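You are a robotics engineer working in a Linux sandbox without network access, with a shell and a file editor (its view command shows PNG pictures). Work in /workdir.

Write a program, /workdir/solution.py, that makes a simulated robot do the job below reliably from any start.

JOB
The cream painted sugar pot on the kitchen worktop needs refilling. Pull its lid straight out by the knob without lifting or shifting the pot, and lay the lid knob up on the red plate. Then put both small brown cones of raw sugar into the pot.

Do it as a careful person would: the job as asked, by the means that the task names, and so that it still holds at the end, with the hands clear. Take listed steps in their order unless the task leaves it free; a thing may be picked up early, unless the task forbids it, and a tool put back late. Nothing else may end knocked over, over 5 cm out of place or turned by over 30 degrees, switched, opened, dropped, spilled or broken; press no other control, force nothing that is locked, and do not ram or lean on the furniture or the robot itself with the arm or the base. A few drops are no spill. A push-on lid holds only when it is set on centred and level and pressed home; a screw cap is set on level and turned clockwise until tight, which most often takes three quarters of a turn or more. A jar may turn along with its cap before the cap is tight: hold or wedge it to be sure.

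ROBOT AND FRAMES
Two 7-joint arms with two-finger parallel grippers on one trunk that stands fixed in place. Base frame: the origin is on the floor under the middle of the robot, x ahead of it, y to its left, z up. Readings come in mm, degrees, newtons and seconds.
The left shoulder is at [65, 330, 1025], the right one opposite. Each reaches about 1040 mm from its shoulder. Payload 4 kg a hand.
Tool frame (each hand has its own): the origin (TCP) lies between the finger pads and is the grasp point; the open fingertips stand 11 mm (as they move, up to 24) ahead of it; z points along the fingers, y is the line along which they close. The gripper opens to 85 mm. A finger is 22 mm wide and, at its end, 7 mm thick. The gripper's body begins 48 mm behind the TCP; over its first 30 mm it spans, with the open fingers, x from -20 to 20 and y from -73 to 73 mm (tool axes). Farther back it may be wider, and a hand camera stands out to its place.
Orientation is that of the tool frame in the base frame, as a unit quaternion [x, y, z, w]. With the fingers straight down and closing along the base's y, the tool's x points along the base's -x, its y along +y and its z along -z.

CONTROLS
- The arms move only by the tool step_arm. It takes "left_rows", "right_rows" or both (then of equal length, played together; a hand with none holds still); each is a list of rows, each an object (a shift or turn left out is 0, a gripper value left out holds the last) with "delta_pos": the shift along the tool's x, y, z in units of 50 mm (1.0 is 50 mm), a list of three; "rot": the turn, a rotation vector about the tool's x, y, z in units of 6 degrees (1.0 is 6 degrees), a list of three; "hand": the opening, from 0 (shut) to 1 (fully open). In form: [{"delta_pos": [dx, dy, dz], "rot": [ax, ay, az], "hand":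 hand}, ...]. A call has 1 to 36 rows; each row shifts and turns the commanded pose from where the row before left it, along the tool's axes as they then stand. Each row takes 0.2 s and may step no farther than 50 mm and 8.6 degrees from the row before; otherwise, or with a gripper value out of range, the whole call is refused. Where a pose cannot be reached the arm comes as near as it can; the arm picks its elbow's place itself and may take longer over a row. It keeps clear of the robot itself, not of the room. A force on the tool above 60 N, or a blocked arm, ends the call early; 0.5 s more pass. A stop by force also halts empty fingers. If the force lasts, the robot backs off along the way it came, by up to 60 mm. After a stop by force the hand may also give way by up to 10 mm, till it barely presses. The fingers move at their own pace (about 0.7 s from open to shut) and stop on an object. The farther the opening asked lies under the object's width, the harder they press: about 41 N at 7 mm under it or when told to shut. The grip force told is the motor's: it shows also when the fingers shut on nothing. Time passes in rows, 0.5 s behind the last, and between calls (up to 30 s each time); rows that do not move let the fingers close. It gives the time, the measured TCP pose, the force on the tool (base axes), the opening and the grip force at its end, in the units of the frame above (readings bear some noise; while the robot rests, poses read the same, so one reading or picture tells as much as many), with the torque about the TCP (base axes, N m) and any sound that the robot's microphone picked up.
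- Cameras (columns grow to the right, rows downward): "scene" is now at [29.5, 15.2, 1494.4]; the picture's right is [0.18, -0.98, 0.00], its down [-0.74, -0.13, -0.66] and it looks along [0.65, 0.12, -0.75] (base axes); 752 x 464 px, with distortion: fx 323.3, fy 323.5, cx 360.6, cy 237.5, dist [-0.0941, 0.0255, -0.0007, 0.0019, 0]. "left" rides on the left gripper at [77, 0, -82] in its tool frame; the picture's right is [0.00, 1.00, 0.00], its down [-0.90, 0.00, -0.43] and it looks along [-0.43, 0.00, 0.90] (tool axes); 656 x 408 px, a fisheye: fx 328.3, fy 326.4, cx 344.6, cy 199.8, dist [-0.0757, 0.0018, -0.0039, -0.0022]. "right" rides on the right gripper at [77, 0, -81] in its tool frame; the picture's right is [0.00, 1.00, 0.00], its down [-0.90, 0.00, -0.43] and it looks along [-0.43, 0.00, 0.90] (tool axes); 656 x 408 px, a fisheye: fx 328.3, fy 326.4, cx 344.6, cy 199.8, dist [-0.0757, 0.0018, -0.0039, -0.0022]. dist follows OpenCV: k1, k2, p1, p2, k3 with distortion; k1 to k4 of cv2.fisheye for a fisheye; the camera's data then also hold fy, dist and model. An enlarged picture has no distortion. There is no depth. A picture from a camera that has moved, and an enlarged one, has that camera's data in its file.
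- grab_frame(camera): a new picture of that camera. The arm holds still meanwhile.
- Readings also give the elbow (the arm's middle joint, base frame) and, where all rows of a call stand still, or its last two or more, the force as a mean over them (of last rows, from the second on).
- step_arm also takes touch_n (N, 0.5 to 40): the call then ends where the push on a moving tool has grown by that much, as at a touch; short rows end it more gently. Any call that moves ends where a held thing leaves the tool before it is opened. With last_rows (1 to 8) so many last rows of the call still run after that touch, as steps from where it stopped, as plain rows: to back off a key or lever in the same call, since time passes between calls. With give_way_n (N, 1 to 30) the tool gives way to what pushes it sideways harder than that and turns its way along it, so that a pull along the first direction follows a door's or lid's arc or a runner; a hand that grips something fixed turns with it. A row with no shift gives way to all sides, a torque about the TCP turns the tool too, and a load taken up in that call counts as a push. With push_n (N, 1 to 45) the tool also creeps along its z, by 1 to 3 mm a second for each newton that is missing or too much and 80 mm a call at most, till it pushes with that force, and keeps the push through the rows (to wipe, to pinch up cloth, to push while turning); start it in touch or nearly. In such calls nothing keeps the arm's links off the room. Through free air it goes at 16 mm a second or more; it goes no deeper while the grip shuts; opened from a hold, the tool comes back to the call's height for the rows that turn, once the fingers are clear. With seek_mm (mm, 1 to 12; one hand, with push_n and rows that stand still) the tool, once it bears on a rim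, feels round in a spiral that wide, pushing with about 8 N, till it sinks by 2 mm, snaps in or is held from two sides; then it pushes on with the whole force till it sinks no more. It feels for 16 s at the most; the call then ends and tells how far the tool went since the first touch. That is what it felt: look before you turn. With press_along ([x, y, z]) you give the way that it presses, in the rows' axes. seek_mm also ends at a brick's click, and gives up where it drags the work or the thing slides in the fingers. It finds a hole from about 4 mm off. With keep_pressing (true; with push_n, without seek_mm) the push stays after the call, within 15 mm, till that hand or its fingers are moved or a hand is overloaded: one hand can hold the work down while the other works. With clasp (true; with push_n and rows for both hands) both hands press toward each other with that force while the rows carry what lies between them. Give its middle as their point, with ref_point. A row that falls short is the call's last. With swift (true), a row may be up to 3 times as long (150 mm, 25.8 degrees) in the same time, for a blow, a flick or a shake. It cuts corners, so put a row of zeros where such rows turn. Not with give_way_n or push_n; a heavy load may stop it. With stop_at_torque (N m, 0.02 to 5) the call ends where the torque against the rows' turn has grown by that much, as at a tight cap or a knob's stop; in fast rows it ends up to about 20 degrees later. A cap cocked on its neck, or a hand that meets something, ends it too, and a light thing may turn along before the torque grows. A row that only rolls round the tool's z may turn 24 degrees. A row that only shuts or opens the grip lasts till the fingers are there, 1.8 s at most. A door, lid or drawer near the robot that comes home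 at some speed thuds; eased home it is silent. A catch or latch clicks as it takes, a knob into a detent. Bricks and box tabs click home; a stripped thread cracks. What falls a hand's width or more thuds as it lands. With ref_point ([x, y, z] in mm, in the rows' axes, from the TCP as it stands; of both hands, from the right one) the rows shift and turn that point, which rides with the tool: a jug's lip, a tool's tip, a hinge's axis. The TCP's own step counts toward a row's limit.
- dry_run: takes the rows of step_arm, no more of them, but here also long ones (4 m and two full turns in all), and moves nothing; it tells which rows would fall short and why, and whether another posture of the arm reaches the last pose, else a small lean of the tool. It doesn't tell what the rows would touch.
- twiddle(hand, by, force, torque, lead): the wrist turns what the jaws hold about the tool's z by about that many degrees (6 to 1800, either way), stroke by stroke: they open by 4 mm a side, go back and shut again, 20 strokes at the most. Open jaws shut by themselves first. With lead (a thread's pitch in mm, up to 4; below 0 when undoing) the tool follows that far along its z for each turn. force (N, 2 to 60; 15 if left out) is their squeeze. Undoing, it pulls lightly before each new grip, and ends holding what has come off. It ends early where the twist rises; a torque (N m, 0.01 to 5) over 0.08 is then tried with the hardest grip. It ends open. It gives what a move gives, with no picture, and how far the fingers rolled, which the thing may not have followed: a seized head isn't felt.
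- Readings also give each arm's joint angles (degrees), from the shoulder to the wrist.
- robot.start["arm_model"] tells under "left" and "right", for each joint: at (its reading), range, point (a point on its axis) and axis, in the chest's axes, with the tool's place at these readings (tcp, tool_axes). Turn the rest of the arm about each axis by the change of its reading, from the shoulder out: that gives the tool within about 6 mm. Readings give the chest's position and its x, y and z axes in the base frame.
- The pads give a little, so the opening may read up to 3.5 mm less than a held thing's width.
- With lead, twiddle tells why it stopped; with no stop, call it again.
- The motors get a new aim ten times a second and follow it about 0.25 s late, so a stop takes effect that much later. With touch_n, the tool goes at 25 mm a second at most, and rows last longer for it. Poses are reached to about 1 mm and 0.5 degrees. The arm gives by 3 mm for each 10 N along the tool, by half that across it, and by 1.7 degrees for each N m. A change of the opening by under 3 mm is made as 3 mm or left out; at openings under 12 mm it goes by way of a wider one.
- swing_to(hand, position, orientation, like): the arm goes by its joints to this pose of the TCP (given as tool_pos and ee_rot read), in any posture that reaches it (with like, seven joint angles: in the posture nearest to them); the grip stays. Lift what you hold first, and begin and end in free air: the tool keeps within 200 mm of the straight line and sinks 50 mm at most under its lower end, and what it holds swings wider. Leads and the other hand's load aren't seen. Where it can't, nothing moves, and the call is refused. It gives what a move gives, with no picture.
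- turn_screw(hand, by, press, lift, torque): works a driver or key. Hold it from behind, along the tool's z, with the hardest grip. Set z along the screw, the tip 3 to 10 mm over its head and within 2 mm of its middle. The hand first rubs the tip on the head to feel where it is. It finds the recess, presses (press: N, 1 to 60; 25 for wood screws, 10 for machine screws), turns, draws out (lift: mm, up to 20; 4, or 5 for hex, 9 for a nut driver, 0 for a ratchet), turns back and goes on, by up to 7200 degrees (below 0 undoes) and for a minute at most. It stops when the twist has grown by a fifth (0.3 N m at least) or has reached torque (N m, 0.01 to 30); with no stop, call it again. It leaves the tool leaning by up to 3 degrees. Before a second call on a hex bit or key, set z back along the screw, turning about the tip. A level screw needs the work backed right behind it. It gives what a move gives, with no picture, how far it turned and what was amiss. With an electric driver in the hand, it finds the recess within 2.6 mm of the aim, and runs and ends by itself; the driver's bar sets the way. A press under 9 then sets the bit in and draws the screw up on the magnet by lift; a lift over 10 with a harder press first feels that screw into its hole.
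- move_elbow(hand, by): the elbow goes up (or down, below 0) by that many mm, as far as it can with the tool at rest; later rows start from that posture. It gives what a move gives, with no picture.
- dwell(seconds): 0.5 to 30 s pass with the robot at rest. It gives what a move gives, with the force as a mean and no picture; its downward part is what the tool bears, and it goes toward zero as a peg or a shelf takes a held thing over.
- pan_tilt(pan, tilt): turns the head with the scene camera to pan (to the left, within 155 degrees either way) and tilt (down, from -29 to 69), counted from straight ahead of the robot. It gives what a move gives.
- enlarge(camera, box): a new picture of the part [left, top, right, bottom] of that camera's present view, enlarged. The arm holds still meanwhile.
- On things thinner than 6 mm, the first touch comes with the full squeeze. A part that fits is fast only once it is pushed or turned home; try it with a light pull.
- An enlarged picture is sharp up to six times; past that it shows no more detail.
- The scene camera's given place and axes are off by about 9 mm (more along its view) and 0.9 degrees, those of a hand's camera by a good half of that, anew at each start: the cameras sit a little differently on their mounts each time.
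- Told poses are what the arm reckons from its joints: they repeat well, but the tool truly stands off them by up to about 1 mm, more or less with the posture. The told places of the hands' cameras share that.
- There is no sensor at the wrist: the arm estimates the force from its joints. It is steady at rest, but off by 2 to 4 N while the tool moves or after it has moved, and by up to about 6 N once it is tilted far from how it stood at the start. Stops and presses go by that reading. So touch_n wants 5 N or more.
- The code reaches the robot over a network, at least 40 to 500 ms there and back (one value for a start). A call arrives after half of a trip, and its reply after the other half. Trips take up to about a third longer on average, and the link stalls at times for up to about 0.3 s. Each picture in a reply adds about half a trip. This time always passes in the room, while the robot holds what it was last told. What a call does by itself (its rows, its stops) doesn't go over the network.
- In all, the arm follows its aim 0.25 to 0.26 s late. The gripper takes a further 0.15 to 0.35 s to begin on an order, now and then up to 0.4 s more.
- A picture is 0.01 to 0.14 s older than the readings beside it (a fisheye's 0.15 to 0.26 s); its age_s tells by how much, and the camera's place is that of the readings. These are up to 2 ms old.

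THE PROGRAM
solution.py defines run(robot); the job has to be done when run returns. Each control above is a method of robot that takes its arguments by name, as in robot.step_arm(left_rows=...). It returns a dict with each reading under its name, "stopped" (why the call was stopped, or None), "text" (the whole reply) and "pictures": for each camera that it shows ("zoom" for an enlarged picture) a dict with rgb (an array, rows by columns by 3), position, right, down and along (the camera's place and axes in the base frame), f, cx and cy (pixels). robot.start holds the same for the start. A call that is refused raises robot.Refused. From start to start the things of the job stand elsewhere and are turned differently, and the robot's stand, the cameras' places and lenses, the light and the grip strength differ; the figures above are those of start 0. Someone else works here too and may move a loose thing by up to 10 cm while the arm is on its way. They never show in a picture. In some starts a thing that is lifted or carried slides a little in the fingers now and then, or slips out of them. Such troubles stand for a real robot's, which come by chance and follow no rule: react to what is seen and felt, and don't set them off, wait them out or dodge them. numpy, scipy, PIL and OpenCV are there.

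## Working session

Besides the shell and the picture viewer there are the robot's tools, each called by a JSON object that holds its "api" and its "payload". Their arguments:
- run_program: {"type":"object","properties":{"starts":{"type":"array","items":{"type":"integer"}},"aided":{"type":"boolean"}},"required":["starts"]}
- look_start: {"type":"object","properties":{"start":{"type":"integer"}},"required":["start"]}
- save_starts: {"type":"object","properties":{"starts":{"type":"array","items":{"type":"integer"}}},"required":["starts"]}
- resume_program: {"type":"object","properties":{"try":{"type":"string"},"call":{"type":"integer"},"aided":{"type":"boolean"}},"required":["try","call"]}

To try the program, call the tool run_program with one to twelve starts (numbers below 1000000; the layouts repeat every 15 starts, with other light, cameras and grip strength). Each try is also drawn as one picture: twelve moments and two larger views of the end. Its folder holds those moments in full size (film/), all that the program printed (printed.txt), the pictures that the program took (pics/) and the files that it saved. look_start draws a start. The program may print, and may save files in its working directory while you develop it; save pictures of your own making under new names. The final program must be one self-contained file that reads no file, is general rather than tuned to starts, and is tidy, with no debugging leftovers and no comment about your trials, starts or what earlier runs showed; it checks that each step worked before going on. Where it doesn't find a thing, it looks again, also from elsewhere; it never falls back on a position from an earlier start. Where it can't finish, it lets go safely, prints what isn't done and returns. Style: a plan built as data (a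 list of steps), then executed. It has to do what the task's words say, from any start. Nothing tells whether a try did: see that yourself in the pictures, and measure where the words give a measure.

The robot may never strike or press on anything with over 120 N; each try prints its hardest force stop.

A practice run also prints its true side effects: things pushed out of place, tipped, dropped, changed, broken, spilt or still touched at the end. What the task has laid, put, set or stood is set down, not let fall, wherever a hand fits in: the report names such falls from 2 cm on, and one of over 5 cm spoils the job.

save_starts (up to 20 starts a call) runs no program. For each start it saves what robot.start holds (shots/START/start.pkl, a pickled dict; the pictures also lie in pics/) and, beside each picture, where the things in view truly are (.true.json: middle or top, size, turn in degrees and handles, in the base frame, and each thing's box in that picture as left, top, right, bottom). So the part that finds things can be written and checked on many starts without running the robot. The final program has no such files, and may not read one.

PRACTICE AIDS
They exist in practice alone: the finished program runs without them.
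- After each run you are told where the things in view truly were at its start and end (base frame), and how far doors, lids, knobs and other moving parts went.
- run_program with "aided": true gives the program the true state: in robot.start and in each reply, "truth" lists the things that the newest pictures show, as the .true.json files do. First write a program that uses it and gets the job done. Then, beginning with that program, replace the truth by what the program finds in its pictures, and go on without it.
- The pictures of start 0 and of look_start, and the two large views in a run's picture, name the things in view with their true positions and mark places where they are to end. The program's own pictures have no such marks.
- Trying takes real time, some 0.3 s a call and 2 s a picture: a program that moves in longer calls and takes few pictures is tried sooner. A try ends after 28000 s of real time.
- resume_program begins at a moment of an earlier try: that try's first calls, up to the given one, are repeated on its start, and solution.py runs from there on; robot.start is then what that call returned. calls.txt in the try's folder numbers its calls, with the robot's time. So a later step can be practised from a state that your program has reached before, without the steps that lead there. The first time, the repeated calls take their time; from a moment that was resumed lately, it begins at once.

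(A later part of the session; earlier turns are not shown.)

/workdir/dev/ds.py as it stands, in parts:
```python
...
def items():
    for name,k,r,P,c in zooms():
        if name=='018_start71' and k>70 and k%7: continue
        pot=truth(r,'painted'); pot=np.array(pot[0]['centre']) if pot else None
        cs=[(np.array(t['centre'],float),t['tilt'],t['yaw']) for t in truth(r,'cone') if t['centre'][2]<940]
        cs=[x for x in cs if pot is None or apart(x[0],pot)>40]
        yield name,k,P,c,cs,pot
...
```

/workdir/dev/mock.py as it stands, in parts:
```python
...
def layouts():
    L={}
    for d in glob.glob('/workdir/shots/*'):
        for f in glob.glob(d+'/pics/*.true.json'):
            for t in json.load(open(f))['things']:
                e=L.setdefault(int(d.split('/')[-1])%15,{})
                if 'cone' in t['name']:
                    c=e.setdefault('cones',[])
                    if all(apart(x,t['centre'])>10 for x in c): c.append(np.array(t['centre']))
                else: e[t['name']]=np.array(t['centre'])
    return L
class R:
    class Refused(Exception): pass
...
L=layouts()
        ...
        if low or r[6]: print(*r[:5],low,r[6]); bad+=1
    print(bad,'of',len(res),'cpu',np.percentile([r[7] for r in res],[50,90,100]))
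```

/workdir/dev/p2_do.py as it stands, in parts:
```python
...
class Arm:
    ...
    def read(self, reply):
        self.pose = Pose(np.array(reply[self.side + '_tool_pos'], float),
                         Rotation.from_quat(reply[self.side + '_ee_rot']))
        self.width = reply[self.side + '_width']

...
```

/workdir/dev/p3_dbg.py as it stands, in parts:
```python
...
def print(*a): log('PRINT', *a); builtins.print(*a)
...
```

```bash
cd /workdir/dev; cat p1_see.py; cat mk.sh p3_dbg.py
```

```text
"""Refill the sugar pot: lid onto the red plate, then both sugar cones into the pot.

Lengths are in mm and angles in degrees, in the robot's base frame unless said otherwise.
Things are found by matching the outlines of their known shapes to the pictures.
"""
import itertools
import math
from collections import namedtuple

import cv2
import numpy as np
from scipy.spatial.transform import Rotation

UP = np.array([0.0, 0.0, 1.0])
WORKTOP = 910.0                     # height of the kitchen's worktop
RIM = WORKTOP + 92                  # height of the pot's rim
HEADROOM = WORKTOP + 435            # the wrist stays below this under the wall cabinet
CAMERA = np.array([77.0, 0, -82])   # the hand camera's nominal place in the tool frame
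FULL, AJAR = 85.0, 46.0             # openings of the gripper
TIP = 24.0                          # the fingertips' lead over the TCP when they hold a small thing
WRIST = np.array([0, 0, -310.0])    # the wrist in the tool frame
SHOULDERS = {'left': np.array([65.0, 330, 1025]), 'right': np.array([65.0, -330, 1025])}

# ---------------------------------------------------------------- the things

# A tint is the pair log(red / green), log(blue / green). These hold for a camera with no colour cast.
FINGER_TINT, WORKTOP_TINT, ROOM_TINT = (-0.09, -0.26), (0.26, -0.66), (-0.07, -0.21)

# Ranges of the tint's two parts (of the first with slant times the second added), and a least green.
Colour = namedtuple('Colour', 'red blue least slant', defaults=[0])
RED = Colour((0.78, 3.0), (-0.7, 0.2), 0)
CREAM = Colour((-0.22, 0.14), (-0.6, -0.05), 45)
PALE = Colour((-0.22, 0.14), (-0.6, 0.05), 45)
SUGAR = Colour((0.045, 0.21), (-1.0, -0.3), 12, 0.33)
OCHRE = Colour((0.15, 0.55), (-0.85, -0.4), 12)
PINK = Colour((0.33, 0.85), (-0.17, 0.17), 40)
TEAL = Colour((-0.9, -0.14), (-0.35, 0.1), 40)

# A turned solid. profile: (radius, height, weight of that ring's edge) from bottom to top;
# body: (radius, height) of rings that show its colour; least: the least score of a match.
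Shape = namedtuple('Shape', 'profile body colour least')
PLATE = Shape([(0, 15, 0), (99, 15, 0), (99, 17, 1), (70, 6, 0.6), (0, 6, 0)],
              [(63, 6), (82, 11)], RED, 0.22)
SHUT_POT = Shape([(0, 0, 0), (31, 0, 1), (51.5, 40, 1), (40, 87, 0), (44.4, 93, 0), (44.4, 95, 1),
                  (10.9, 118, 0), (10.9, 129, 1), (8.85, 132, 1), (0, 132, 0)],
                 [(20, 15), (38, 45), (30, 95)], CREAM, 0.3)
OPEN_POT = Shape([(0, 91, 0), (43.6, 91, 0), (43.6, 92, 1), (35.3, 88, 1), (35.2, 87, 0), (0, 87, 0)],
                 [(39.5, 90)], CREAM, 0.22)
LID = Shape([(0, 0, 0), (44.4, 0, 0), (44.4, 3, 1), (10.9, 26, 0), (10.9, 37, 1.5), (8.85, 40, 3), (0, 40, 0)],
            [(20, 20), (36, 9)], CREAM, 0.28)
UPSET_LID = Shape([(0, 0, 0), (44.4, 0, 1), (44.4, 3, 1), (10.9, 26, 0), (0, 26, 0)],
                  [(15, 8), (34, 4)], PALE, 0.36)
CONE = Shape([(0, -18, 0), (16.7, -18, 1), (10.8, 18, 1.5), (0, 18, 0)],
             [(12, -12), (4, 0), (8, 13)], SUGAR, 0.35)
TUB = Shape([(0, 150, 0), (75, 150, 1), (75, 162, 1), (0, 162, 0)], [(30, 162), (62, 162)], PINK, 0.2)
BOTTLE = Shape([(0, 0, 0), (42, 0, 1), (42, 210, 0), (0, 210, 0)], [(24, 8), (24, 30), (24, 160)], TEAL, 0.1)

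# pose: the place of the shape's origin and the direction of its axis, six numbers.
Match = namedtuple('Match', 'pose score')


def unit(v):
    return v / (np.linalg.norm(v, axis=-1, keepdims=True) + 1e-9)


def heading(angle):
    return np.array([math.cos(math.radians(angle)), math.sin(math.radians(angle)), 0.0])


def bearing(v):
    return math.degrees(math.atan2(v[1], v[0]))


def at(point, z):
    return np.array([point[0], point[1], z], float)


def apart(a, b):
    return math.hypot(a[0] - b[0], a[1] - b[1])


# ---------------------------------------------------------------- seeing

def tint(rgb):
    return np.log((rgb[..., 0] + 4) / (rgb[..., 1] + 4)), np.log((rgb[..., 2] + 4) / (rgb[..., 1] + 4))


class Picture:
    """A picture with its camera; gains undo its colour cast, and eye replaces the camera's told place."""

    def __init__(self, data, gains=1, eye=None, shrink=1):
        self.rgb = np.asarray(data['rgb'] * gains, np.float32)
        self.rgb = np.where(data['rgb'] > 250, np.maximum(self.rgb, self.rgb[..., 1:2]), self.rgb)
        if shrink != 1:
            self.rgb = cv2.resize(self.rgb, None, fx=1 / shrink, fy=1 / shrink, interpolation=cv2.INTER_AREA)
        self.eye = np.array(data['position'] if eye is None else eye, float)
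        self.axes = np.array([data['right'], data['down'], data['along']], float)
        self.focal = np.array([data['f'], data.get('fy', data['f'])]) / shrink
        self.middle = (np.array([data['cx'], data['cy']]) + 0.5) / shrink - 0.5
        self.model, self.dist = data.get('model'), data.get('dist')
        self.smooth = cv2.GaussianBlur(self.rgb, (0, 0), 0.8)
        self.fields = {}

    def project(self, points):
        local = (points - self.eye) @ self.axes.T
        xy, z, k = local[..., :2], local[..., 2:], self.dist
        if self.model == 'fisheye':
            r = np.linalg.norm(xy, axis=-1, keepdims=True) + 1e-9
            t = np.minimum(np.arctan2(r, z), 1.4)
            t2 = t * t
            xy = xy / r * t * (1 + t2 * (k[0] + t2 * (k[1] + t2 * (k[2] + t2 * k[3]))))
        else:
            xy = np.clip(xy / np.maximum(z, 1e-3), -5, 5)
            if k is not None:
                a, b = xy[..., :1], xy[..., 1:]
                r2 = a * a + b * b
                skew = [2 * k[2] * a * b + k[3] * (r2 + 2 * a * a), k[2] * (r2 + 2 * b * b) + 2 * k[3] * a * b]
                xy = xy * (1 + r2 * (k[0] + r2 * (k[1] + r2 * k[4]))) + np.concatenate(skew, -1)
        return xy * self.focal + self.middle

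    def pixel_size(self, point):
        return np.linalg.norm(point - self.eye) / self.focal[0]

    def in_line(self, point, z):
        """The place at height z on the line of sight to point."""
        return self.eye + (point[:3] - self.eye) * (z - self.eye[2]) / (point[2] - self.eye[2])

    def sample(self, field, pixels):
        flat = np.clip(pixels.reshape(-1, 2), -10, 5000).astype(np.float32)
        grid = np.pad(flat, ((0, -len(flat) % 512), (0, 0))).reshape(-1, 512, 2)
        values = cv2.remap(field, grid, None, cv2.INTER_LINEAR).reshape((-1,) + field.shape[2:])
        return values[:len(flat)].reshape(pixels.shape[:-1] + field.shape[2:])

    def colours(self, points):
        return self.sample(self.smooth, self.project(points))

    def mask(self, colour):
        if colour not in self.fields:
            (r0, r1), (b0, b1), least, slant = colour
            r, b = tint(self.smooth)
            r = r + slant * b
            inside = (r < r1) & (b > b0) & (b < b1) & (self.smooth[..., 1] > least)
            self.fields[colour] = (inside * np.clip((r - r0) / 0.04, 0, 1)).astype(np.float32)
        return self.fields[colour]

    def edges(self, spread):
        """Each edge's doubled angle as a vector, the longer the sharper it stands out from its surroundings."""
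        if 0 not in self.fields:
            red, green, blue = cv2.split(np.log(self.smooth + 12))
            layers = cv2.merge([(red + green + blue) / 3, 2.5 * (red - green), 1.75 * (blue - green)])
            gx, gy = cv2.Scharr(layers, -1, 1, 0) / 32, cv2.Scharr(layers, -1, 0, 1) / 32
            energy = (gx * gx + gy * gy).sum(-1) + 1e-12
            strength = np.sqrt(energy)
            sharp = np.tanh(strength / (cv2.GaussianBlur(strength, (0, 0), 4) + 0.01) / 1.5)
            doubled = np.dstack([(gx * gx - gy * gy).sum(-1), (2 * gx * gy).sum(-1)])
            self.fields[0] = doubled * (sharp / energy)[..., None]
        if spread not in self.fields:
            self.fields[spread] = cv2.GaussianBlur(self.fields[0], (0, 0), spread)
        return self.fields[spread]

    def edge_score(self, points, tangents, weights, spread):
        """How well edges of the picture run along the given curves, for each set of curves."""
        pixels = self.project(points)
        du, dv = np.moveaxis(unit(self.project(points + tangents) - pixels), -1, 0)
        edge = self.sample(self.edges(spread), pixels)
        along = edge[..., 0] * (dv * dv - du * du) - edge[..., 1] * 2 * du * dv
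        return (along * weights).sum(-1) / (weights.sum(-1) + 1e-9)


def white_balance(colours, true_tint):
    """The gains for red, green and blue that give the colours, on the whole, their true tint."""
    red, blue = true_tint - np.median(tint(colours[(colours[..., 1] > 10) & (colours.max(-1) < 245)]), axis=1)
    return np.exp([red, 0, blue])


def spokes(poses, eye, count):
    """Directions round each pose's axis, counted from the side of the eye: outward and along the ring."""
    origin, axis = poses[:, :3], unit(poses[:, 3:])
    sideways = unit(np.cross(axis, eye - origin + 1e-3))
    toward = np.cross(sideways, axis)
    angles = np.arange(count)[:, None] * 2 * np.pi / count
    cos, sin = np.cos(angles), np.sin(angles)
    return cos * toward[:, None] + sin * sideways[:, None], cos * sideways[:, None] - sin * toward[:, None]


def outline(shape, poses, eye, count):
    """Points, tangents and weights of the rings and flanks that a shape shows to the eye."""
    radius, height, weight = np.array(shape.profile, float).T
    rise, inward = np.diff(height), -np.diff(radius)
    origin, axis = poses[:, :3], unit(poses[:, 3:])
    outward, around = spokes(poses, eye, count)
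    above = ((eye - origin) * axis).sum(-1, keepdims=True)
    beside = ((eye - origin)[:, None] * outward).sum(-1)
    facing = [rise[i] * (beside - radius[i]) + inward[i] * (above - height[i]) > 0 for i in range(len(rise))]
    parts = []
    for i in np.flatnonzero(weight):
        convex = rise[i - 1] * inward[i] > inward[i - 1] * rise[i]
        seen = facing[i - 1] | facing[i] if convex else facing[i - 1] & facing[i]
        parts.append(((origin + height[i] * axis)[:, None] + radius[i] * outward, around,
                      seen * weight[i] * 2 * np.pi * radius[i] / count))
    shares = np.linspace(0.1, 0.9, count // 5)[:, None]
    for i in np.flatnonzero(rise > 8):
        cos = np.clip((radius[i] - inward[i] * (above - height[i]) / rise[i]) / (beside[:, :1] + 1e-6), -1, 1)
        for side in (-1, 1):
            out = cos * outward[:, 0] + side * np.sqrt(1 - cos * cos) * around[:, 0]
            foot, flank = origin + height[i] * axis + radius[i] * out, rise[i] * axis - inward[i] * out
            length = (abs(cos) < 1) * np.linalg.norm(np.cross(flank, unit(foot - eye)), axis=-1, keepdims=True)
            parts.append((foot[:, None] + shares * flank[:, None], unit(flank)[:, None].repeat(len(shares), 1),
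                          length.repeat(len(shares), 1) / len(shares)))
    return [np.concatenate(part, 1) for part in zip(*parts)]


def colour_share(picture, shape, poses):
    origin, axis = poses[:, None, :3], unit(poses[:, None, 3:])
    outward, _ = spokes(poses, picture.eye, 8)
    points = np.concatenate([origin + h * axis + r * outward for r, h in shape.body], 1)
    return picture.sample(picture.mask(shape.colour), picture.project(points)).mean(-1)


def rate(pictures, shape, poses, spread, count=48):
    """The mean score of each pose: its outline's fit, times the share of its body that has the right colour."""
    scores = np.zeros(len(poses))
    for first in range(0, len(poses), 5000):
        chosen = np.arange(first, min(first + 5000, len(poses)))
        for picture in pictures:
            share = colour_share(picture, shape, poses[chosen])
            chosen, share = chosen[share > 0.3], share[share > 0.3]
            if not len(chosen):
                break
            scores[chosen] += share * picture.edge_score(*outline(shape, poses[chosen], picture.eye, count), spread)
    return scores / len(pictures)


def lattice(*ranges):
    return np.stack(np.meshgrid(*ranges, indexing='ij'), -1).reshape(-1, len(ranges))


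def patch(centre):
    """Points on a level square of 160 mm round centre."""
    line = np.arange(-80, 81, 8)
    return centre + lattice(line, line, [0])


def climb(score, start, steps):
    """Pattern search for the best score(values, spread), from blurred edges to sharp ones."""
    best = np.array(start, float)
    moves = lattice(*[(0, -step, step) if step else (0,) for step in steps])
    for spread, scale in ((3, 2), (1.5, 1), (0.8, 0.5), (0.8, 0.25)):
        for _ in range(15):
            scores = score(best + moves * scale, spread)
            best = best + moves[np.argmax(scores)] * scale
            if np.argmax(scores) == 0:
                break
    return Match(best, float(scores.max()))


def refine(pictures, shape, pose, lift=0.0, tilt=0.0):
    """Fit a pose sideways, and in height and tilt where steps for those are given."""
    step = pictures[0].pixel_size(pose[:3])
    steps = np.r_[step, step, lift, tilt * (np.arange(3) != np.argmax(abs(pose[3:])))]
    best = climb(lambda poses, spread: rate(pictures, shape, poses, spread), pose, steps)
    return Match(np.r_[best.pose[:3], unit(best.pose[3:])], best.score)


def search(pictures, shape, centre, reach, axes=(UP,), count=1, lift=0.0, tilt=0.0, taken=()):
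    """The best matches of a shape at the height of centre, within reach of it and off the places taken."""
    pixel = pictures[0].pixel_size(centre)
    step = max(2.5 * pixel, min(reach / 60, 2.5))
    line = np.arange(-(reach // step), reach // step + 1) * step
    places = lattice(line, line, [0])
    places = places[np.linalg.norm(places, axis=1) <= reach] + centre
    for place in taken:
        places = places[np.linalg.norm(places[:, :2] - place[:2], axis=1) > 65]
    poses = np.concatenate([np.c_[places, np.tile(axis, (len(places), 1))] for axis in axes])
    scores = rate(pictures, shape, poses, round(0.6 * step / pixel, 1), 20)
    matches = []
    while len(matches) < count + 2 and scores.max(initial=0) > 0:
        pose = poses[np.argmax(scores)]
        scores[np.linalg.norm(poses[:, :3] - pose[:3], axis=1) < 20] = 0
        matches.append(refine(pictures, shape, pose, lift, tilt))
    return best_apart(matches, shape)[:count]


def best_apart(matches, shape):
    """The matches that are good enough, the best first, without those that overlap a better one."""
    kept = []
    for match in sorted(matches, key=lambda match: -match.score):
        if match.score >= shape.least and all(apart(match.pose, other.pose) > 24 for other in kept):
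            kept.append(match)
    return kept


def find(pictures, shape, centre, reach):
    """The place of an upright shape on the worktop by its best match in the pictures, or None."""
    matches = [match for picture in pictures for match in search([picture], shape, at(centre, WORKTOP), reach)]
    return best_apart(matches, shape)[0].pose[:3] if matches else None


def tilted(angle, count):
    """Axes all round that are tilted from the upright by angle."""
    sin, cos = math.sin(math.radians(angle)), math.cos(math.radians(angle))
    return [sin * heading(turn) + cos * UP for turn in np.arange(count) * 360 / count]


def find_cones(picture, centre, reach, ground):
    """Matches of the cones that stand, stand on their head or lie at the height ground within reach of centre."""
    kinds = [(18, [UP], 0), (18, [-UP], 0), (13.8, tilted(99.3, 18), 0.03)]
    return best_apart([match for height, axes, tilt in kinds
                       for match in search([picture], CONE, at(centre, ground + height), reach, axes, 3, tilt=tilt)], CONE)


def underside(shape, pose):
    """The height of a shape's lowest point."""
    slant = math.hypot(pose[3], pose[4])
    return pose[2] + min(height * pose[5] - radius * slant for radius, height, _ in shape.profile)


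def find_lid(pictures, centre, reach, taken):
    """The pose of the lid within reach of centre, on the pot or low down and off the places taken, or None.

    One picture does not tell which way an overturned lid leans, so that is sought only where there are two.
    """
    kinds = [(LID, RIM, 0, [UP], ()), (LID, WORKTOP + 4, 0, [UP, *tilted(16, 6)], taken)]
    kinds.sort(key=lambda kind: abs(kind[1] - centre[2]))
    if len(pictures) > 1:
        kinds.append((UPSET_LID, WORKTOP + 4, 30, [-UP, *tilted(134, 18)], taken))
    matches = []
    for shape, support, height, axes, skipped in kinds:
        found = search(pictures, shape, at(centre, support + height), reach, axes, 2, 1.0, 0.02, skipped)
        matches += [match for match in found if abs(underside(LID, match.pose) - support) < 16]
        if any(match.score > 0.42 for match in matches):
            break
    return max(matches, key=lambda match: match.score).pose if matches else None


def sugar_area(picture, pot):
    """How many square millimetres of the pot's mouth show something browner than its wall."""
    line = np.arange(-32.0, 33.0)
    mouth = lattice(line, line, [0])
    mouth = mouth[np.linalg.norm(mouth, axis=1) < 32] + pot + 87 * UP
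    rgb = picture.sample(cv2.GaussianBlur(picture.rgb, (0, 0), 1.5), picture.project(mouth))
    redness = np.log((rgb[:, 0] + 2) / (rgb[:, 1] + 2))
    return int((redness > np.percentile(redness, 35) + 0.24).sum())


def camera_mount(shots):
    """The hand camera's place in the tool frame, from the edges of the fully open fingers, or None.

    shots: (picture, tool rotation) of pictures taken with the fingers fully open.
    """
    y, z = FULL / 2, 10.5
    edges = [((11, y + 1, z), (11, y + 6.5, z), 4), ((11, y + 7, z - 1), (11, y + 7, z - 36), 8),
             ((8, y, z), (-8, y, z), 6), ((-11, y, z - 4), (-11, y, z - 34), 8),
             ((11, y + 2, z - 37.5), (11, y + 6.5, z - 37.5), 3), ((11, y + 1.4, z - 2), (11, y + 1.4, z - 36), 6)]
    lines = [np.linspace(a, b, n) * [1, side, 1] for a, b, n in edges for side in (1, -1)]
    points = np.concatenate(lines)
    tangents = np.concatenate([unit(np.gradient(line, axis=0)) for line in lines])

    def score(mounts, spread):
        return np.mean([picture.edge_score(picture.eye + (points - mounts[:, None]) @ rot.as_matrix().T,
                                           rot.apply(tangents), np.ones(len(points)), spread)
                        for picture, rot in shots], axis=0)

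    mounts = CAMERA + lattice(np.arange(-16, 17), np.arange(-16, 17), np.arange(-22, 23, 2))
    best = climb(score, mounts[np.argmax(score(mounts, 1.5))], (0.5, 0.5, 0.5))
    return best.pose if best.score > 0.25 else None
cd /workdir/dev
if [ "$1" = dbg ]; then cat p1_see.py p2_do.py p3_dbg.py $2 > ../solution.py; else cat p1_see.py p2_do.py > ../solution.py; fi
python3 -m py_compile ../solution.py && echo built; rm -rf ../__pycache__


import builtins, pickle, time, traceback
_log = open('log.txt', 'w'); _keep = []
np.set_printoptions(precision=1, suppress=True, linewidth=200)
def log(*a): builtins.print(*a, file=_log, flush=True)
def print(*a): log('PRINT', *a); builtins.print(*a)
_truth = {}
class _Proxy:
    def __init__(s, r): s._r = r; s.start = r.start; s.Refused = r.Refused
    def __getattr__(s, n):
        f = getattr(s._r, n)
        def g(**kw):
            r = f(**kw)
            if 'left_tool_pos' in r:
                log('  ', n, len(kw.get('left_rows', [])), 't', r['t'], 'pos', r['left_tool_pos'], 'F', r['left_force'], 'w', r['left_width'], 'g', r['left_grip_force'], 'J', [round(v) for v in r['left_joint angles']], r['stopped'] or '')
            elif n == 'dry_run':
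                if 'fall short' in r['text']: log('   dry', r['text'][25:140])
            else:
                T = [(t['name'].split()[-1], t['centre'], t.get('tilt')) for t in r.get('truth', []) if 'sugar' in t['name'] or 'plate' in t['name']]
                log('  ', n, len(_keep), kw.get('box', ''), T if n == 'grab_frame' else '')
                r = dict(r); r['eye'] = _job[0].arm.eye() if _job and _job[0].arm else None; _keep.append(r)
            return r
        return g
_job = []
def _wrap(name):
    f = globals()[name]
    def g(*a, **k):
        t = time.process_time(); r = f(*a, **k)
        log('    ', name, '->', [np.r_[m.pose, 100 * m.score] for m in r] if name == 'find_cones' else r, '%.1fs' % (time.process_time() - t)); return r
    globals()[name] = g
for _n in ('find', 'find_cones', 'find_lid', 'sugar_area', 'camera_mount'): _wrap(_n)
_ba = best_apart
def best_apart(m, s):
    if s in (LID, UPSET_LID) and m: log('       scores', ' '.join('%.2f%s' % (x.score, '' if x.pose[5] > .7 else 'L') for x in sorted(m, key=lambda x: -x.score)))
    return _ba(m, s)
_ch = Job.choose
def _choose(self, *a, **k):
    r = _ch(self, *a, **k); log('     choose', np.array(r) - [bearing(a[0] - self.arm.shoulder), 0, 0] if len(a[0]) == 3 else np.array(r) - [bearing(a[0][:3] - self.arm.shoulder), 0, 0]); return r
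Job.choose = _choose
def _act(name):
    f = getattr(Job, name)
    def g(self):
        if name == 'turn_lid': log('ACT lid w %.0f tilt %.0f' % ((bearing(self.lid[3:]) - bearing(self.lid[:3] - self.arm.shoulder) + 180) % 360 - 180, math.degrees(math.acos(self.lid[5]))))
        else: log('ACT', name)
        return f(self)
    setattr(Job, name, g)
for _n in ('turn_lid', 'tip_lid'): _act(_n)
_at = attempt
def attempt(job, name, actions):
    _job[:] = [job]
    def w(f):
        def g(j): log('==', f.__name__); return f(j)
        return g
    return _at(job, name, [w(f) for f in actions])
_run = run
def run(robot):
    t = time.process_time()
    try: _run(_Proxy(robot))
    except Exception: log(traceback.format_exc()); raise
    finally: log('CPU', time.process_time() - t); pickle.dump([robot.start] + _keep, open('keep2.pkl', 'wb'))
```

```bash
cd /workdir/dev; sed -i "s/; e\[t\['name'\]+'_yaw'\]=t\['yaw'\]//" mock.py; python3 -c "
import mock
for k in sorted(mock.L): print(k, {n:(len(v) if n=='cones' else 1) for n,v in mock.L[k].items()})
"; nproc
```

```text
0 {'sugar pot lid': 1, 'stall plate': 1, 'cones': 2, 'painted sugar pot': 1, 'back right burner knob': 1, 'tub lid': 1, 'front right burner knob': 1, 'storage tub': 1, 'back middle burner knob': 1}
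1 {'sugar pot lid': 1, 'stall plate': 1, 'cones': 2, 'painted sugar pot': 1, 'jar of mayonnaise': 1, 'hand gel pump': 1, 'tub lid': 1, 'hand gel bottle': 1, 'storage tub': 1}
2 {'sugar pot lid': 1, 'stall plate': 1, 'cones': 2, 'painted sugar pot': 1, 'back right burner knob': 1, 'tub lid': 1, 'front right burner knob': 1, 'storage tub': 1, 'hand gel pump': 1, 'back middle burner knob': 1}
3 {'sugar pot lid': 1, 'stall plate': 1, 'cones': 2, 'painted sugar pot': 1, 'tub lid': 1, 'back right burner knob': 1, 'front right burner knob': 1, 'storage tub': 1, 'hand gel pump': 1, 'back middle burner knob': 1}
4 {'sugar pot lid': 1, 'stall plate': 1, 'cones': 2, 'painted sugar pot': 1, 'back right burner knob': 1, 'tub lid': 1, 'front right burner knob': 1, 'storage tub': 1, 'hand gel pump': 1, 'back middle burner knob': 1}
5 {'sugar pot lid': 1, 'stall plate': 1, 'cones': 2, 'painted sugar pot': 1, 'back right burner knob': 1, 'front right burner knob': 1, 'tub lid': 1, 'storage tub': 1, 'back middle burner knob': 1}
6 {'sugar pot lid': 1, 'stall plate': 1, 'cones': 2, 'painted sugar pot': 1, 'back right burner knob': 1, 'front right burner knob': 1, 'tub lid': 1, 'storage tub': 1, 'back middle burner knob': 1}
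7 {'sugar pot lid': 1, 'stall plate': 1, 'cones': 2, 'painted sugar pot': 1, 'tub lid': 1, 'back right burner knob': 1, 'storage tub': 1, 'front right burner knob': 1, 'hand gel pump': 1, 'back middle burner knob': 1}
8 {'sugar pot lid': 1, 'stall plate': 1, 'cones': 2, 'painted sugar pot': 1, 'back right burner knob': 1, 'tub lid': 1, 'front right burner knob': 1, 'storage tub': 1, 'hand gel pump': 1}
9 {'sugar pot lid': 1, 'stall plate': 1, 'cones': 2, 'painted sugar pot': 1, 'back right burner knob': 1, 'front right burner knob': 1, 'tub lid': 1, 'back middle burner knob': 1, 'storage tub': 1}
10 {'sugar pot lid': 1, 'stall plate': 1, 'cones': 2, 'painted sugar pot': 1, 'back right burner knob': 1, 'front right burner knob': 1, 'tub lid': 1, 'storage tub': 1, 'back middle burner knob': 1}
11 {'sugar pot lid': 1, 'stall plate': 1, 'cones': 2, 'painted sugar pot': 1, 'back right burner knob': 1, 'front right burner knob': 1, 'tub lid': 1, 'storage tub': 1, 'back middle burner knob': 1}
12 {'sugar pot lid': 1, 'stall plate': 1, 'cones': 2, 'painted sugar pot': 1, 'back right burner knob': 1, 'tub lid': 1, 'front right burner knob': 1, 'storage tub': 1, 'hand gel pump': 1, 'back middle burner knob': 1}
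13 {'sugar pot lid': 1, 'stall plate': 1, 'cones': 2, 'painted sugar pot': 1, 'back right burner knob': 1, 'front right burner knob': 1, 'back middle burner knob': 1, 'tub lid': 1, 'storage tub': 1}
14 {'sugar pot lid': 1, 'stall plate': 1, 'cones': 2, 'painted sugar pot': 1, 'tub lid': 1, 'back right burner knob': 1, 'storage tub': 1, 'front right burner knob': 1, 'hand gel pump': 1}
2
```

```bash
cd /workdir/dev; python3 - <<'E'
import re
s=open('mock.py').read()
s=s.replace("    return L\nclass R","    for e in L.values(): e.setdefault('hand gel bottle',e.get('hand gel pump',np.array([3000.,3000,900])))\n    return L\nclass R")
open('mock.py','w').write(s)
E
python3 -c "
import mock
for k in sorted(mock.L): e=mock.L[k]; print(k, e['painted sugar pot'][:2], e['stall plate'][:2], [c[:2] for c in e['cones']], e['storage tub'][:2], e['hand gel bottle'][:2])
"; export OMP_NUM_THREADS=1; time python3 mock.py cone 0 240
```

```text
0 [744. 433.] [773. 221.] [array([678., 337.]), array([515., 285.])] [653. 610.] [3000. 3000.]
1 [220. 779.] [341. 586.] [array([185., 642.]), array([ 53., 584.])] [-20. 839.] [130. 919.]
2 [733. 351.] [725. 174.] [array([409., 374.]), array([590., 369.])] [605. 563.] [757. 502.]
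3 [738. 420.] [775. 168.] [array([572., 289.]), array([479., 424.])] [622. 580.] [774. 519.]
4 [768. 386.] [761. 209.] [array([614., 305.]), array([557., 395.])] [641. 598.] [792. 538.]
5 [711. 405.] [778. 188.] [array([531., 272.]), array([388., 428.])] [653. 611.] [3000. 3000.]
6 [816. 364.] [809. 187.] [array([563., 387.]), array([717., 385.])] [689. 576.] [3000. 3000.]
7 [751. 444.] [768. 216.] [array([596., 442.]), array([564., 397.])] [648. 605.] [799. 544.]
8 [749. 367.] [742. 190.] [array([535., 260.]), array([546., 475.])] [622. 579.] [773. 518.]
9 [781. 452.] [745. 182.] [array([692., 356.]), array([602., 477.])] [657. 615.] [3000. 3000.]
10 [875. 400.] [788. 206.] [array([516., 424.]), array([666., 354.])] [687. 614.] [3000. 3000.]
11 [753. 445.] [786. 246.] [array([650., 407.]), array([611., 528.])] [666. 635.] [3000. 3000.]
12 [775. 393.] [735. 197.] [array([583., 449.]), array([551., 313.])] [648. 605.] [799. 545.]
13 [801. 480.] [803. 252.] [array([478., 441.]), array([560., 420.])] [683. 641.] [3000. 3000.]
14 [732. 351.] [725. 174.] [array([593., 271.]), array([614., 382.])] [605. 563.] [756. 502.]
54 9 180 [754. 390.] [67, 245, 3443, 208] {'pot': (-1, 'cone take')} 
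194 14 0 [607. 474.] [175, 89, 152, 322] {'tub': (0, 'cone put')} 
2 of 240 cpu [0. 0. 0.]
real	0m19.888s
user	0m34.814s
sys	0m0.124s
```

```bash
cd /workdir/dev; sed -i "s/np.percentile(\[r\[7\] for r in res\],\[50,90,100\])/[round(float(x),2) for x in np.percentile([r[7] for r in res],[50,90,100])]/" mock.py; export OMP_NUM_THREADS=1; time python3 mock.py cone 240 2400; time python3 mock.py lid 0 600
```

```text
299 14 180 [676. 393.] [70, 184, 135, 224] {'pot': (2, 'cone take')} 
626 11 0 [698. 491.] [72, 147, 3404, 261] {'pot': (2, 'cone take')} 
691 1 99 [248. 665.] [118, 320, 281, 122] {'plate': (0, 'cone take')} 
731 11 0 [709. 510.] [78, 132, 3384, 275] {} cone take: there is no room for the hand
811 1 99 [219. 711.] [68, 271, 227, 174] {'pot': (-4, 'cone put')} 
891 6 180 [764. 408.] [68, 184, 3423, 225] {'pot': (-1, 'cone take')} 
926 11 0 [683. 548.] [125, 89, 3374, 319] {} cone take: there is no room for the hand
951 6 180 [729. 477.] [143, 107, 3395, 301] {'pot': (0, 'cone take')} 
1050 0 99 [736. 336.] [98, 287, 3497, 120] {'pot': (2, 'cone take'), 'plate': (-1, 'cone take')} 
1071 6 180 [727. 477.] [144, 106, 3396, 301] {'pot': (0, 'cone take')} 
1118 8 99 [637. 480.] [159, 100, 141, 309] {'pot': (2, 'cone take')} 
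1124 14 99 [679. 396.] [70, 182, 131, 227] {'pot': (1, 'cone put')} 
1179 9 99 [724. 414.] [69, 212, 3445, 233] {'pot': (-4, 'cone put')} 
1236 6 99 [702. 482.] [164, 95, 3409, 314] {'tub': (-3, 'cone put')} 
1241 11 99 [693. 544.] [116, 95, 3370, 312] {'pot': (-1, 'cone take')} 
1272 12 0 [628. 252.] [204, 354, 339, 120] {'plate': (2, 'cone put')} 
1302 12 99 [591. 529.] [229, 95, 209, 362] {'tub': (2, 'cone put')} 
1316 11 180 [688. 535.] [110, 103, 3380, 305] {'pot': (-3, 'cone take')} 
1552 7 180 [661. 503.] [108, 103, 144, 306] {'pot': (-2, 'cone take'), 'tub': (-2, 'cone take')} 
1597 7 99 [687. 412.] [71, 197, 173, 212] {'pot': (-1, 'cone put')} 
1719 9 99 [577. 573.] [237, 91, 3430, 425] {'tub': (1, 'cone take')} 
1721 11 99 [682. 452.] [71, 184, 3444, 231] {'pot': (-4, 'cone take')} 
1892 2 99 [598. 469.] [179, 95, 162, 321] {'tub': (0, 'cone put')} 
1914 9 180 [676. 517.] [123, 100, 3401, 342] {'tub': (-4, 'cone take')} 
1961 11 99 [681. 434.] [73, 202, 3459, 215] {'pot': (0, 'cone put')} 
2186 11 0 [589. 587.] [217, 91, 3411, 393] {'tub': (2, 'cone put')} 
2197 7 99 [609. 524.] [163, 90, 191, 347] {'tub': (1, 'cone take')} 
2361 6 0 [801. 433.] [70, 182, 3380, 246] {'pot': (-1, 'cone take'), 'tub': (-2, 'cone take')} 
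2376 6 99 [788. 428.] [70, 178, 3392, 242] {'pot': (-2, 'cone put')} 
29 of 2160 cpu [0.13, 0.25, 0.35]
15 0 up [863. 327.] [159, 352, 3422, 139] {'plate': (-3, 'lid take_lid')} 
16 1 up [310. 605.] [196, 405, 362, 36] {'plate': (-11, 'lid take_lid')} 
40 10 up [794. 373.] [85, 264, 3430, 167] {'pot': (-5, 'lid lay_lid')} 
42 12 up [745. 161.] [233, 454, 387, 37] {'plate': (-11, 'lid take_lid')} 
48 3 over [687. 317.] [115, 271, 220, 173] {'pot': (-1, 'lid right')} 
57 12 over [856. 367.] [85, 316, 187, 209] {} lid tip: there is no room for the hand
59 14 over [817. 415.] [106, 259, 106, 258] {'pot': (-10, 'lid right_lid')} 
61 1 over [139. 746.] [87, 185, 174, 257] {} lid tip: there is no room for the hand
64 4 over [776. 233.] [153, 389, 306, 28] {'plate': (-1, 'lid right')} 
72 12 over [742. 230.] [167, 387, 321, 33] {'plate': (-3, 'lid right')} 
74 14 over [825. 281.] [116, 358, 232, 147] {'pot': (-2, 'lid tip')} 
95 5 up [711. 315.] [90, 302, 3529, 143] {'pot': (1, 'lid take_lid'), 'plate': (1, 'lid take_lid')} 
96 6 up [904. 290.] [115, 358, 3425, 141] {'plate': (-3, 'lid take_lid')} 
99 9 up [694. 429.] [90, 190, 3453, 252] {'pot': (0, 'lid lay_lid')} 
100 10 up [769. 240.] [192, 382, 3549, 40] {'plate': (-11, 'lid take_lid')} 
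102 12 up [690. 352.] [95, 257, 222, 161] {'pot': (-1, 'lid lay_lid')} 
103 13 up [737. 539.] [87, 115, 3343, 295] {'pot': (-7, 'lid lay_lid')} 
112 7 up [803. 230.] [221, 406, 314, 38] {'plate': (-11, 'lid take_lid')} 
113 8 up [754. 227.] [140, 376, 292, 39] {'plate': (-11, 'lid take_lid')} 
115 10 up [804. 241.] [175, 391, 3527, 38] {'plate': (-11, 'lid take_lid')} 
122 2 over [641. 311.] [100, 255, 224, 161] {} lid tip: there is no room for the hand
125 5 over [722. 321.] [85, 299, 3517, 144] {'plate': (2, 'lid right_lid')} 
126 6 over [911. 405.] [103, 280, 3332, 240] {'pot': (-16, 'lid right_lid')} 
130 10 over [760. 343.] [128, 280, 3475, 140] {'plate': (0, 'lid right_lid')} 
131 11 over [840. 490.] [98, 226, 3311, 250] {'pot': (-14, 'lid right_lid')} 
133 13 over [772. 265.] [217, 387, 3528, 34] {'pot': (-2, 'lid right_lid')} 
136 1 over [173. 704.] [89, 236, 220, 205] {'pot': (-3, 'lid right_lid')} 
139 4 over [857. 427.] [98, 275, 128, 238] {'pot': (-6, 'lid right')} 
146 11 over [704. 520.] [90, 121, 3380, 286] {'pot': (-7, 'lid right_lid')} 
167 2 up [653. 294.] [99, 273, 233, 140] {'plate': (-1, 'lid take_lid')} 
168 3 up [832. 296.] [156, 353, 230, 140] {'plate': (-2, 'lid take_lid')} 
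169 4 up [683. 322.] [106, 279, 241, 137] {'plate': (-6, 'lid take_lid')} 
171 6 up [735. 324.] [91, 256, 3506, 156] {'pot': (0, 'lid lay_lid')} 
175 10 up [959. 424.] [87, 332, 3287, 277] {'pot': (-5, 'lid take_lid')} lid lay_lid: there is no clear way for the hand
184 4 up [854. 359.] [91, 321, 190, 176] {'pot': (-6, 'lid lay_lid')} 
189 9 up [748. 324.] [132, 305, 3497, 142] {'plate': (-1, 'lid take_lid')} 
192 12 up [729. 473.] [92, 155, 100, 276] {'pot': (1, 'lid lay_lid')} 
199 4 over [692. 426.] [85, 180, 150, 227] {'pot': (-5, 'lid tip'), 'bottle': (2, 'lid tip')} 
206 11 over [840. 442.] [87, 260, 3348, 203] {'pot': (-7, 'lid right_lid'), 'tub': (-3, 'lid right_lid')} 
215 5 over [777. 207.] [209, 422, 3570, 19] {'plate': (-11, 'lid right')} 
216 6 over [740. 314.] [91, 267, 3510, 145] {'pot': (-5, 'lid right_lid')} 
217 7 over [753. 358.] [86, 268, 191, 143] {'pot': (-1, 'lid right_lid')} 
218 8 over [654. 298.] [117, 283, 250, 139] {'plate': (1, 'lid right_lid')} 
241 1 up [247. 694.] [89, 304, 254, 143] {'pot': (-1, 'lid lay_lid'), 'plate': (0, 'lid take_lid')} 
242 2 up [827. 272.] [122, 366, 240, 142] {'plate': (-1, 'lid take_lid')} 
244 4 up [686. 346.] [91, 256, 219, 157] {'pot': (1, 'lid lay_lid')} 
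245 5 up [777. 350.] [86, 289, 3458, 162] {'pot': (-6, 'lid lay_lid')} 
247 7 up [738. 354.] [91, 267, 199, 141] {'pot': (1, 'lid take_lid'), 'plate': (-2, 'lid take_lid')} 
248 8 up [714. 214.] [157, 377, 310, 37] {'plate': (-11, 'lid take_lid')} 
250 10 up [800. 350.] [91, 287, 3445, 144] {'pot': (0, 'lid take_lid'), 'plate': (1, 'lid take_lid')} 
251 11 up [876. 350.] [155, 354, 3396, 137] {'plate': (-5, 'lid take_lid')} 
256 1 up [267. 702.] [90, 318, 256, 138] {'pot': (-1, 'lid take_lid'), 'plate': (-5, 'lid take_lid')} 
257 2 up [816. 334.] [85, 312, 178, 184] {'pot': (-10, 'lid lay_lid')} 
258 3 up [787. 350.] [86, 283, 170, 182] {'pot': (-4, 'lid lay_lid')} 
259 4 up [782. 240.] [146, 385, 298, 38] {'plate': (-11, 'lid take_lid')} 
261 6 up [726. 304.] [108, 275, 3527, 143] {'plate': (1, 'lid take_lid')} 
266 11 up [819. 386.] [89, 292, 3405, 143] {'pot': (1, 'lid lay_lid'), 'plate': (2, 'lid take_lid')} 
270 0 over [815. 380.] [88, 281, 3412, 164] {'pot': (-24, 'lid right_lid')} 
271 1 over [229. 878.] [99, 252, 107, 313] {} lid tip: there is no room for the hand
273 3 over [697. 296.] [130, 294, 236, 150] {'pot': (0, 'lid right_lid')} 
277 7 over [761. 356.] [89, 274, 192, 140] {'plate': (1, 'lid right_lid')} 
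279 9 over [765. 337.] [116, 298, 3476, 156] {'pot': (0, 'lid right')} 
280 10 over [779. 207.] [215, 417, 3568, 9] {'pot': (-6, 'lid right_lid')} 
285 0 over [659. 422.] [86, 188, 3483, 231] {'pot': (-9, 'lid right_lid')} 
288 3 over [732. 300.] [120, 301, 223, 139] {'plate': (1, 'lid right_lid')} 
294 9 over [766. 211.] [241, 418, 3573, 36] {'plate': (-3, 'lid right')} 
299 14 over [827. 398.] [106, 277, 126, 246] {'pot': (-14, 'lid right_lid')} 
315 0 up [795. 253.] [187, 384, 3522, 39] {'plate': (-11, 'lid take_lid')} 
321 6 up [845. 199.] [168, 408, 3534, 38] {'plate': (-11, 'lid take_lid')} 
322 7 up [725. 350.] [98, 266, 208, 141] {'plate': (-3, 'lid take_lid')} 
324 9 up [802. 314.] [139, 334, 3470, 144] {'plate': (1, 'lid take_lid')} 
325 10 up [803. 241.] [175, 391, 3527, 38] {'plate': (-11, 'lid take_lid')} 
326 11 up [762. 217.] [228, 429, 3571, 38] {'plate': (-11, 'lid take_lid')} 
327 12 up [747. 161.] [234, 455, 388, 38] {'plate': (-11, 'lid take_lid')} 
331 1 up [310. 725.] [105, 349, 265, 142] {'plate': (1, 'lid take_lid')} 
335 5 up [811. 325.] [128, 327, 3457, 140] {'plate': (-1, 'lid take_lid')} 
340 10 up [813. 178.] [230, 454, 3570, 37] {'plate': (-11, 'lid take_lid')} 
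347 2 over [691. 190.] [167, 383, 319, 38] {'pot': (-3, 'lid right_lid')} 
356 11 over [810. 253.] [200, 408, 3513, 25] {'pot': (0, 'lid right_lid')} 
357 12 over [738. 209.] [187, 406, 341, 13] {'plate': (-9, 'lid right')} 
358 13 over [850. 405.] [90, 289, 3370, 160] {'pot': (-2, 'lid right_lid')} 
369 9 over [771. 365.] [88, 275, 3452, 184] {'pot': (-7, 'lid right_lid')} 
372 12 over [703. 448.] [90, 166, 136, 253] {'pot': (-2, 'lid right_lid')} 
374 14 over [799. 291.] [90, 334, 216, 138] {} lid tip: there is no room for the hand
392 2 up [720. 213.] [139, 369, 292, 39] {'plate': (-11, 'lid take_lid')} 
393 3 up [649. 439.] [91, 143, 148, 299] {'pot': (0, 'lid lay_lid')} 
394 4 up [755. 245.] [142, 371, 296, 36] {'plate': (-11, 'lid take_lid')} 
395 5 up [771. 344.] [85, 292, 3467, 156] {'pot': (-3, 'lid take_lid')} 
396 6 up [836. 215.] [150, 390, 3527, 39] {'plate': (-11, 'lid take_lid')} 
398 8 up [705. 190.] [182, 397, 335, 37] {'plate': (-11, 'lid take_lid')} 
399 9 up [773. 211.] [241, 421, 3569, 40] {'plate': (-11, 'lid take_lid')} 
400 10 up [958. 454.] [99, 315, 3263, 301] {'pot': (-8, 'lid take_lid')} lid lay_lid: there is no clear way for the hand
402 12 up [856. 349.] [92, 330, 204, 194] {'pot': (0, 'lid lay_lid')} 
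409 4 up [782. 239.] [148, 386, 299, 36] {'plate': (-11, 'lid take_lid')} 
412 7 up [838. 338.] [137, 327, 209, 141] {'plate': (-2, 'lid take_lid')} 
413 8 up [781. 187.] [182, 423, 331, 39] {'plate': (-11, 'lid take_lid')} 
414 9 up [812. 303.] [152, 349, 3473, 138] {'plate': (-5, 'lid take_lid')} 
416 11 up [706. 373.] [86, 265, 3488, 150] {'pot': (-4, 'lid lay_lid')} 
417 12 up [754. 162.] [232, 455, 385, 40] {'plate': (-11, 'lid take_lid')} 
418 13 up [899. 352.] [161, 361, 3380, 139] {'plate': (-2, 'lid take_lid')} 
419 14 up [742. 208.] [144, 381, 295, 37] {'plate': (-11, 'lid take_lid')} 
420 0 over [832. 406.] [92, 272, 3381, 194] {'pot': (-12, 'lid right_lid'), 'tub': (-1, 'lid right_lid')} 
424 4 over [767. 200.] [186, 418, 339, 11] {'plate': (-8, 'lid right')} 
425 5 over [626. 394.] [86, 219, 3526, 256] {'pot': (-8, 'lid right_lid')} 
427 7 over [784. 216.] [230, 412, 328, 16] {'plate': (-3, 'lid right')} 
430 10 over [904. 312.] [93, 372, 3409, 157] {} lid tip: there is no room for the hand
436 1 over [319. 780.] [99, 344, 235, 195] {'pot': (-1, 'lid right_lid')} 
441 6 over [909. 354.] [94, 313, 3372, 195] {'pot': (-6, 'lid right_lid')} 
442 7 over [829. 397.] [91, 276, 150, 191] {'pot': (-1, 'lid tip')} 
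447 12 over [850. 347.] [88, 328, 204, 189] {} lid tip: there is no room for the hand
468 3 up [686. 278.] [151, 309, 256, 141] {'plate': (0, 'lid take_lid')} 
475 10 up [823. 213.] [194, 424, 3536, 36] {'plate': (-11, 'lid take_lid')} 
477 12 up [842. 293.] [120, 367, 256, 144] {'plate': (0, 'lid take_lid')} 
479 14 up [688. 182.] [175, 390, 327, 37] {'plate': (-11, 'lid take_lid')} 
486 6 up [773. 178.] [191, 407, 3595, 37] {'plate': (-11, 'lid take_lid')} 
487 7 up [736. 353.] [92, 267, 201, 141] {'pot': (2, 'lid take_lid'), 'plate': (-2, 'lid take_lid')} 
492 12 up [705. 334.] [91, 277, 231, 140] {'pot': (2, 'lid lay_lid'), 'plate': (-2, 'lid take_lid')} 
494 14 up [720. 213.] [139, 369, 292, 39] {'plate': (-11, 'lid take_lid')} 
516 6 over [827. 197.] [168, 404, 3547, 21] {'plate': (0, 'lid right')} 
517 7 over [758. 358.] [86, 270, 190, 142] {} lid tip: there is no room for the hand
522 12 over [660. 372.] [117, 233, 222, 191] {} lid tip: there is no room for the hand
540 0 up [844. 342.] [136, 330, 3423, 140] {'plate': (-2, 'lid take_lid')} 
541 1 up [311. 772.] [91, 338, 233, 188] {'pot': (1, 'lid lay_lid')} 
545 5 up [673. 288.] [123, 324, 3574, 145] {'plate': (2, 'lid take_lid')} 
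547 7 up [689. 331.] [129, 278, 240, 139] {'plate': (-4, 'lid take_lid')} 
550 10 up [946. 323.] [105, 390, 3374, 196] {'pot': (0, 'lid take_lid')} 
555 0 up [801. 503.] [90, 183, 3327, 284] {'pot': (-3, 'lid lay_lid')} 
556 1 up [238. 684.] [97, 301, 259, 142] {'plate': (-1, 'lid take_lid')} 
560 5 up [788. 224.] [196, 410, 3549, 38] {'plate': (-11, 'lid take_lid')} 
562 7 up [687. 336.] [125, 271, 236, 145] {'plate': (2, 'lid take_lid')} 
563 8 up [849. 280.] [133, 375, 250, 140] {'plate': (-3, 'lid take_lid')} 
564 9 up [808. 310.] [144, 340, 3470, 143] {'plate': (0, 'lid take_lid')} 
565 10 up [894. 299.] [103, 377, 3425, 141] {'plate': (0, 'lid take_lid')} 
580 10 over [905. 289.] [115, 391, 3426, 144] {'plate': (2, 'lid right_lid')} 
586 1 over [309. 732.] [100, 345, 258, 150] {'pot': (-10, 'lid right')} 
598 13 over [841. 390.] [99, 297, 3387, 143] {'pot': (-4, 'lid right_lid')} 
136 of 600 cpu [0.05, 0.15, 0.45]
real	2m50.598s
user	5m27.304s
sys	0m0.138s

real	0m28.522s
user	0m53.867s
sys	0m0.103s
```

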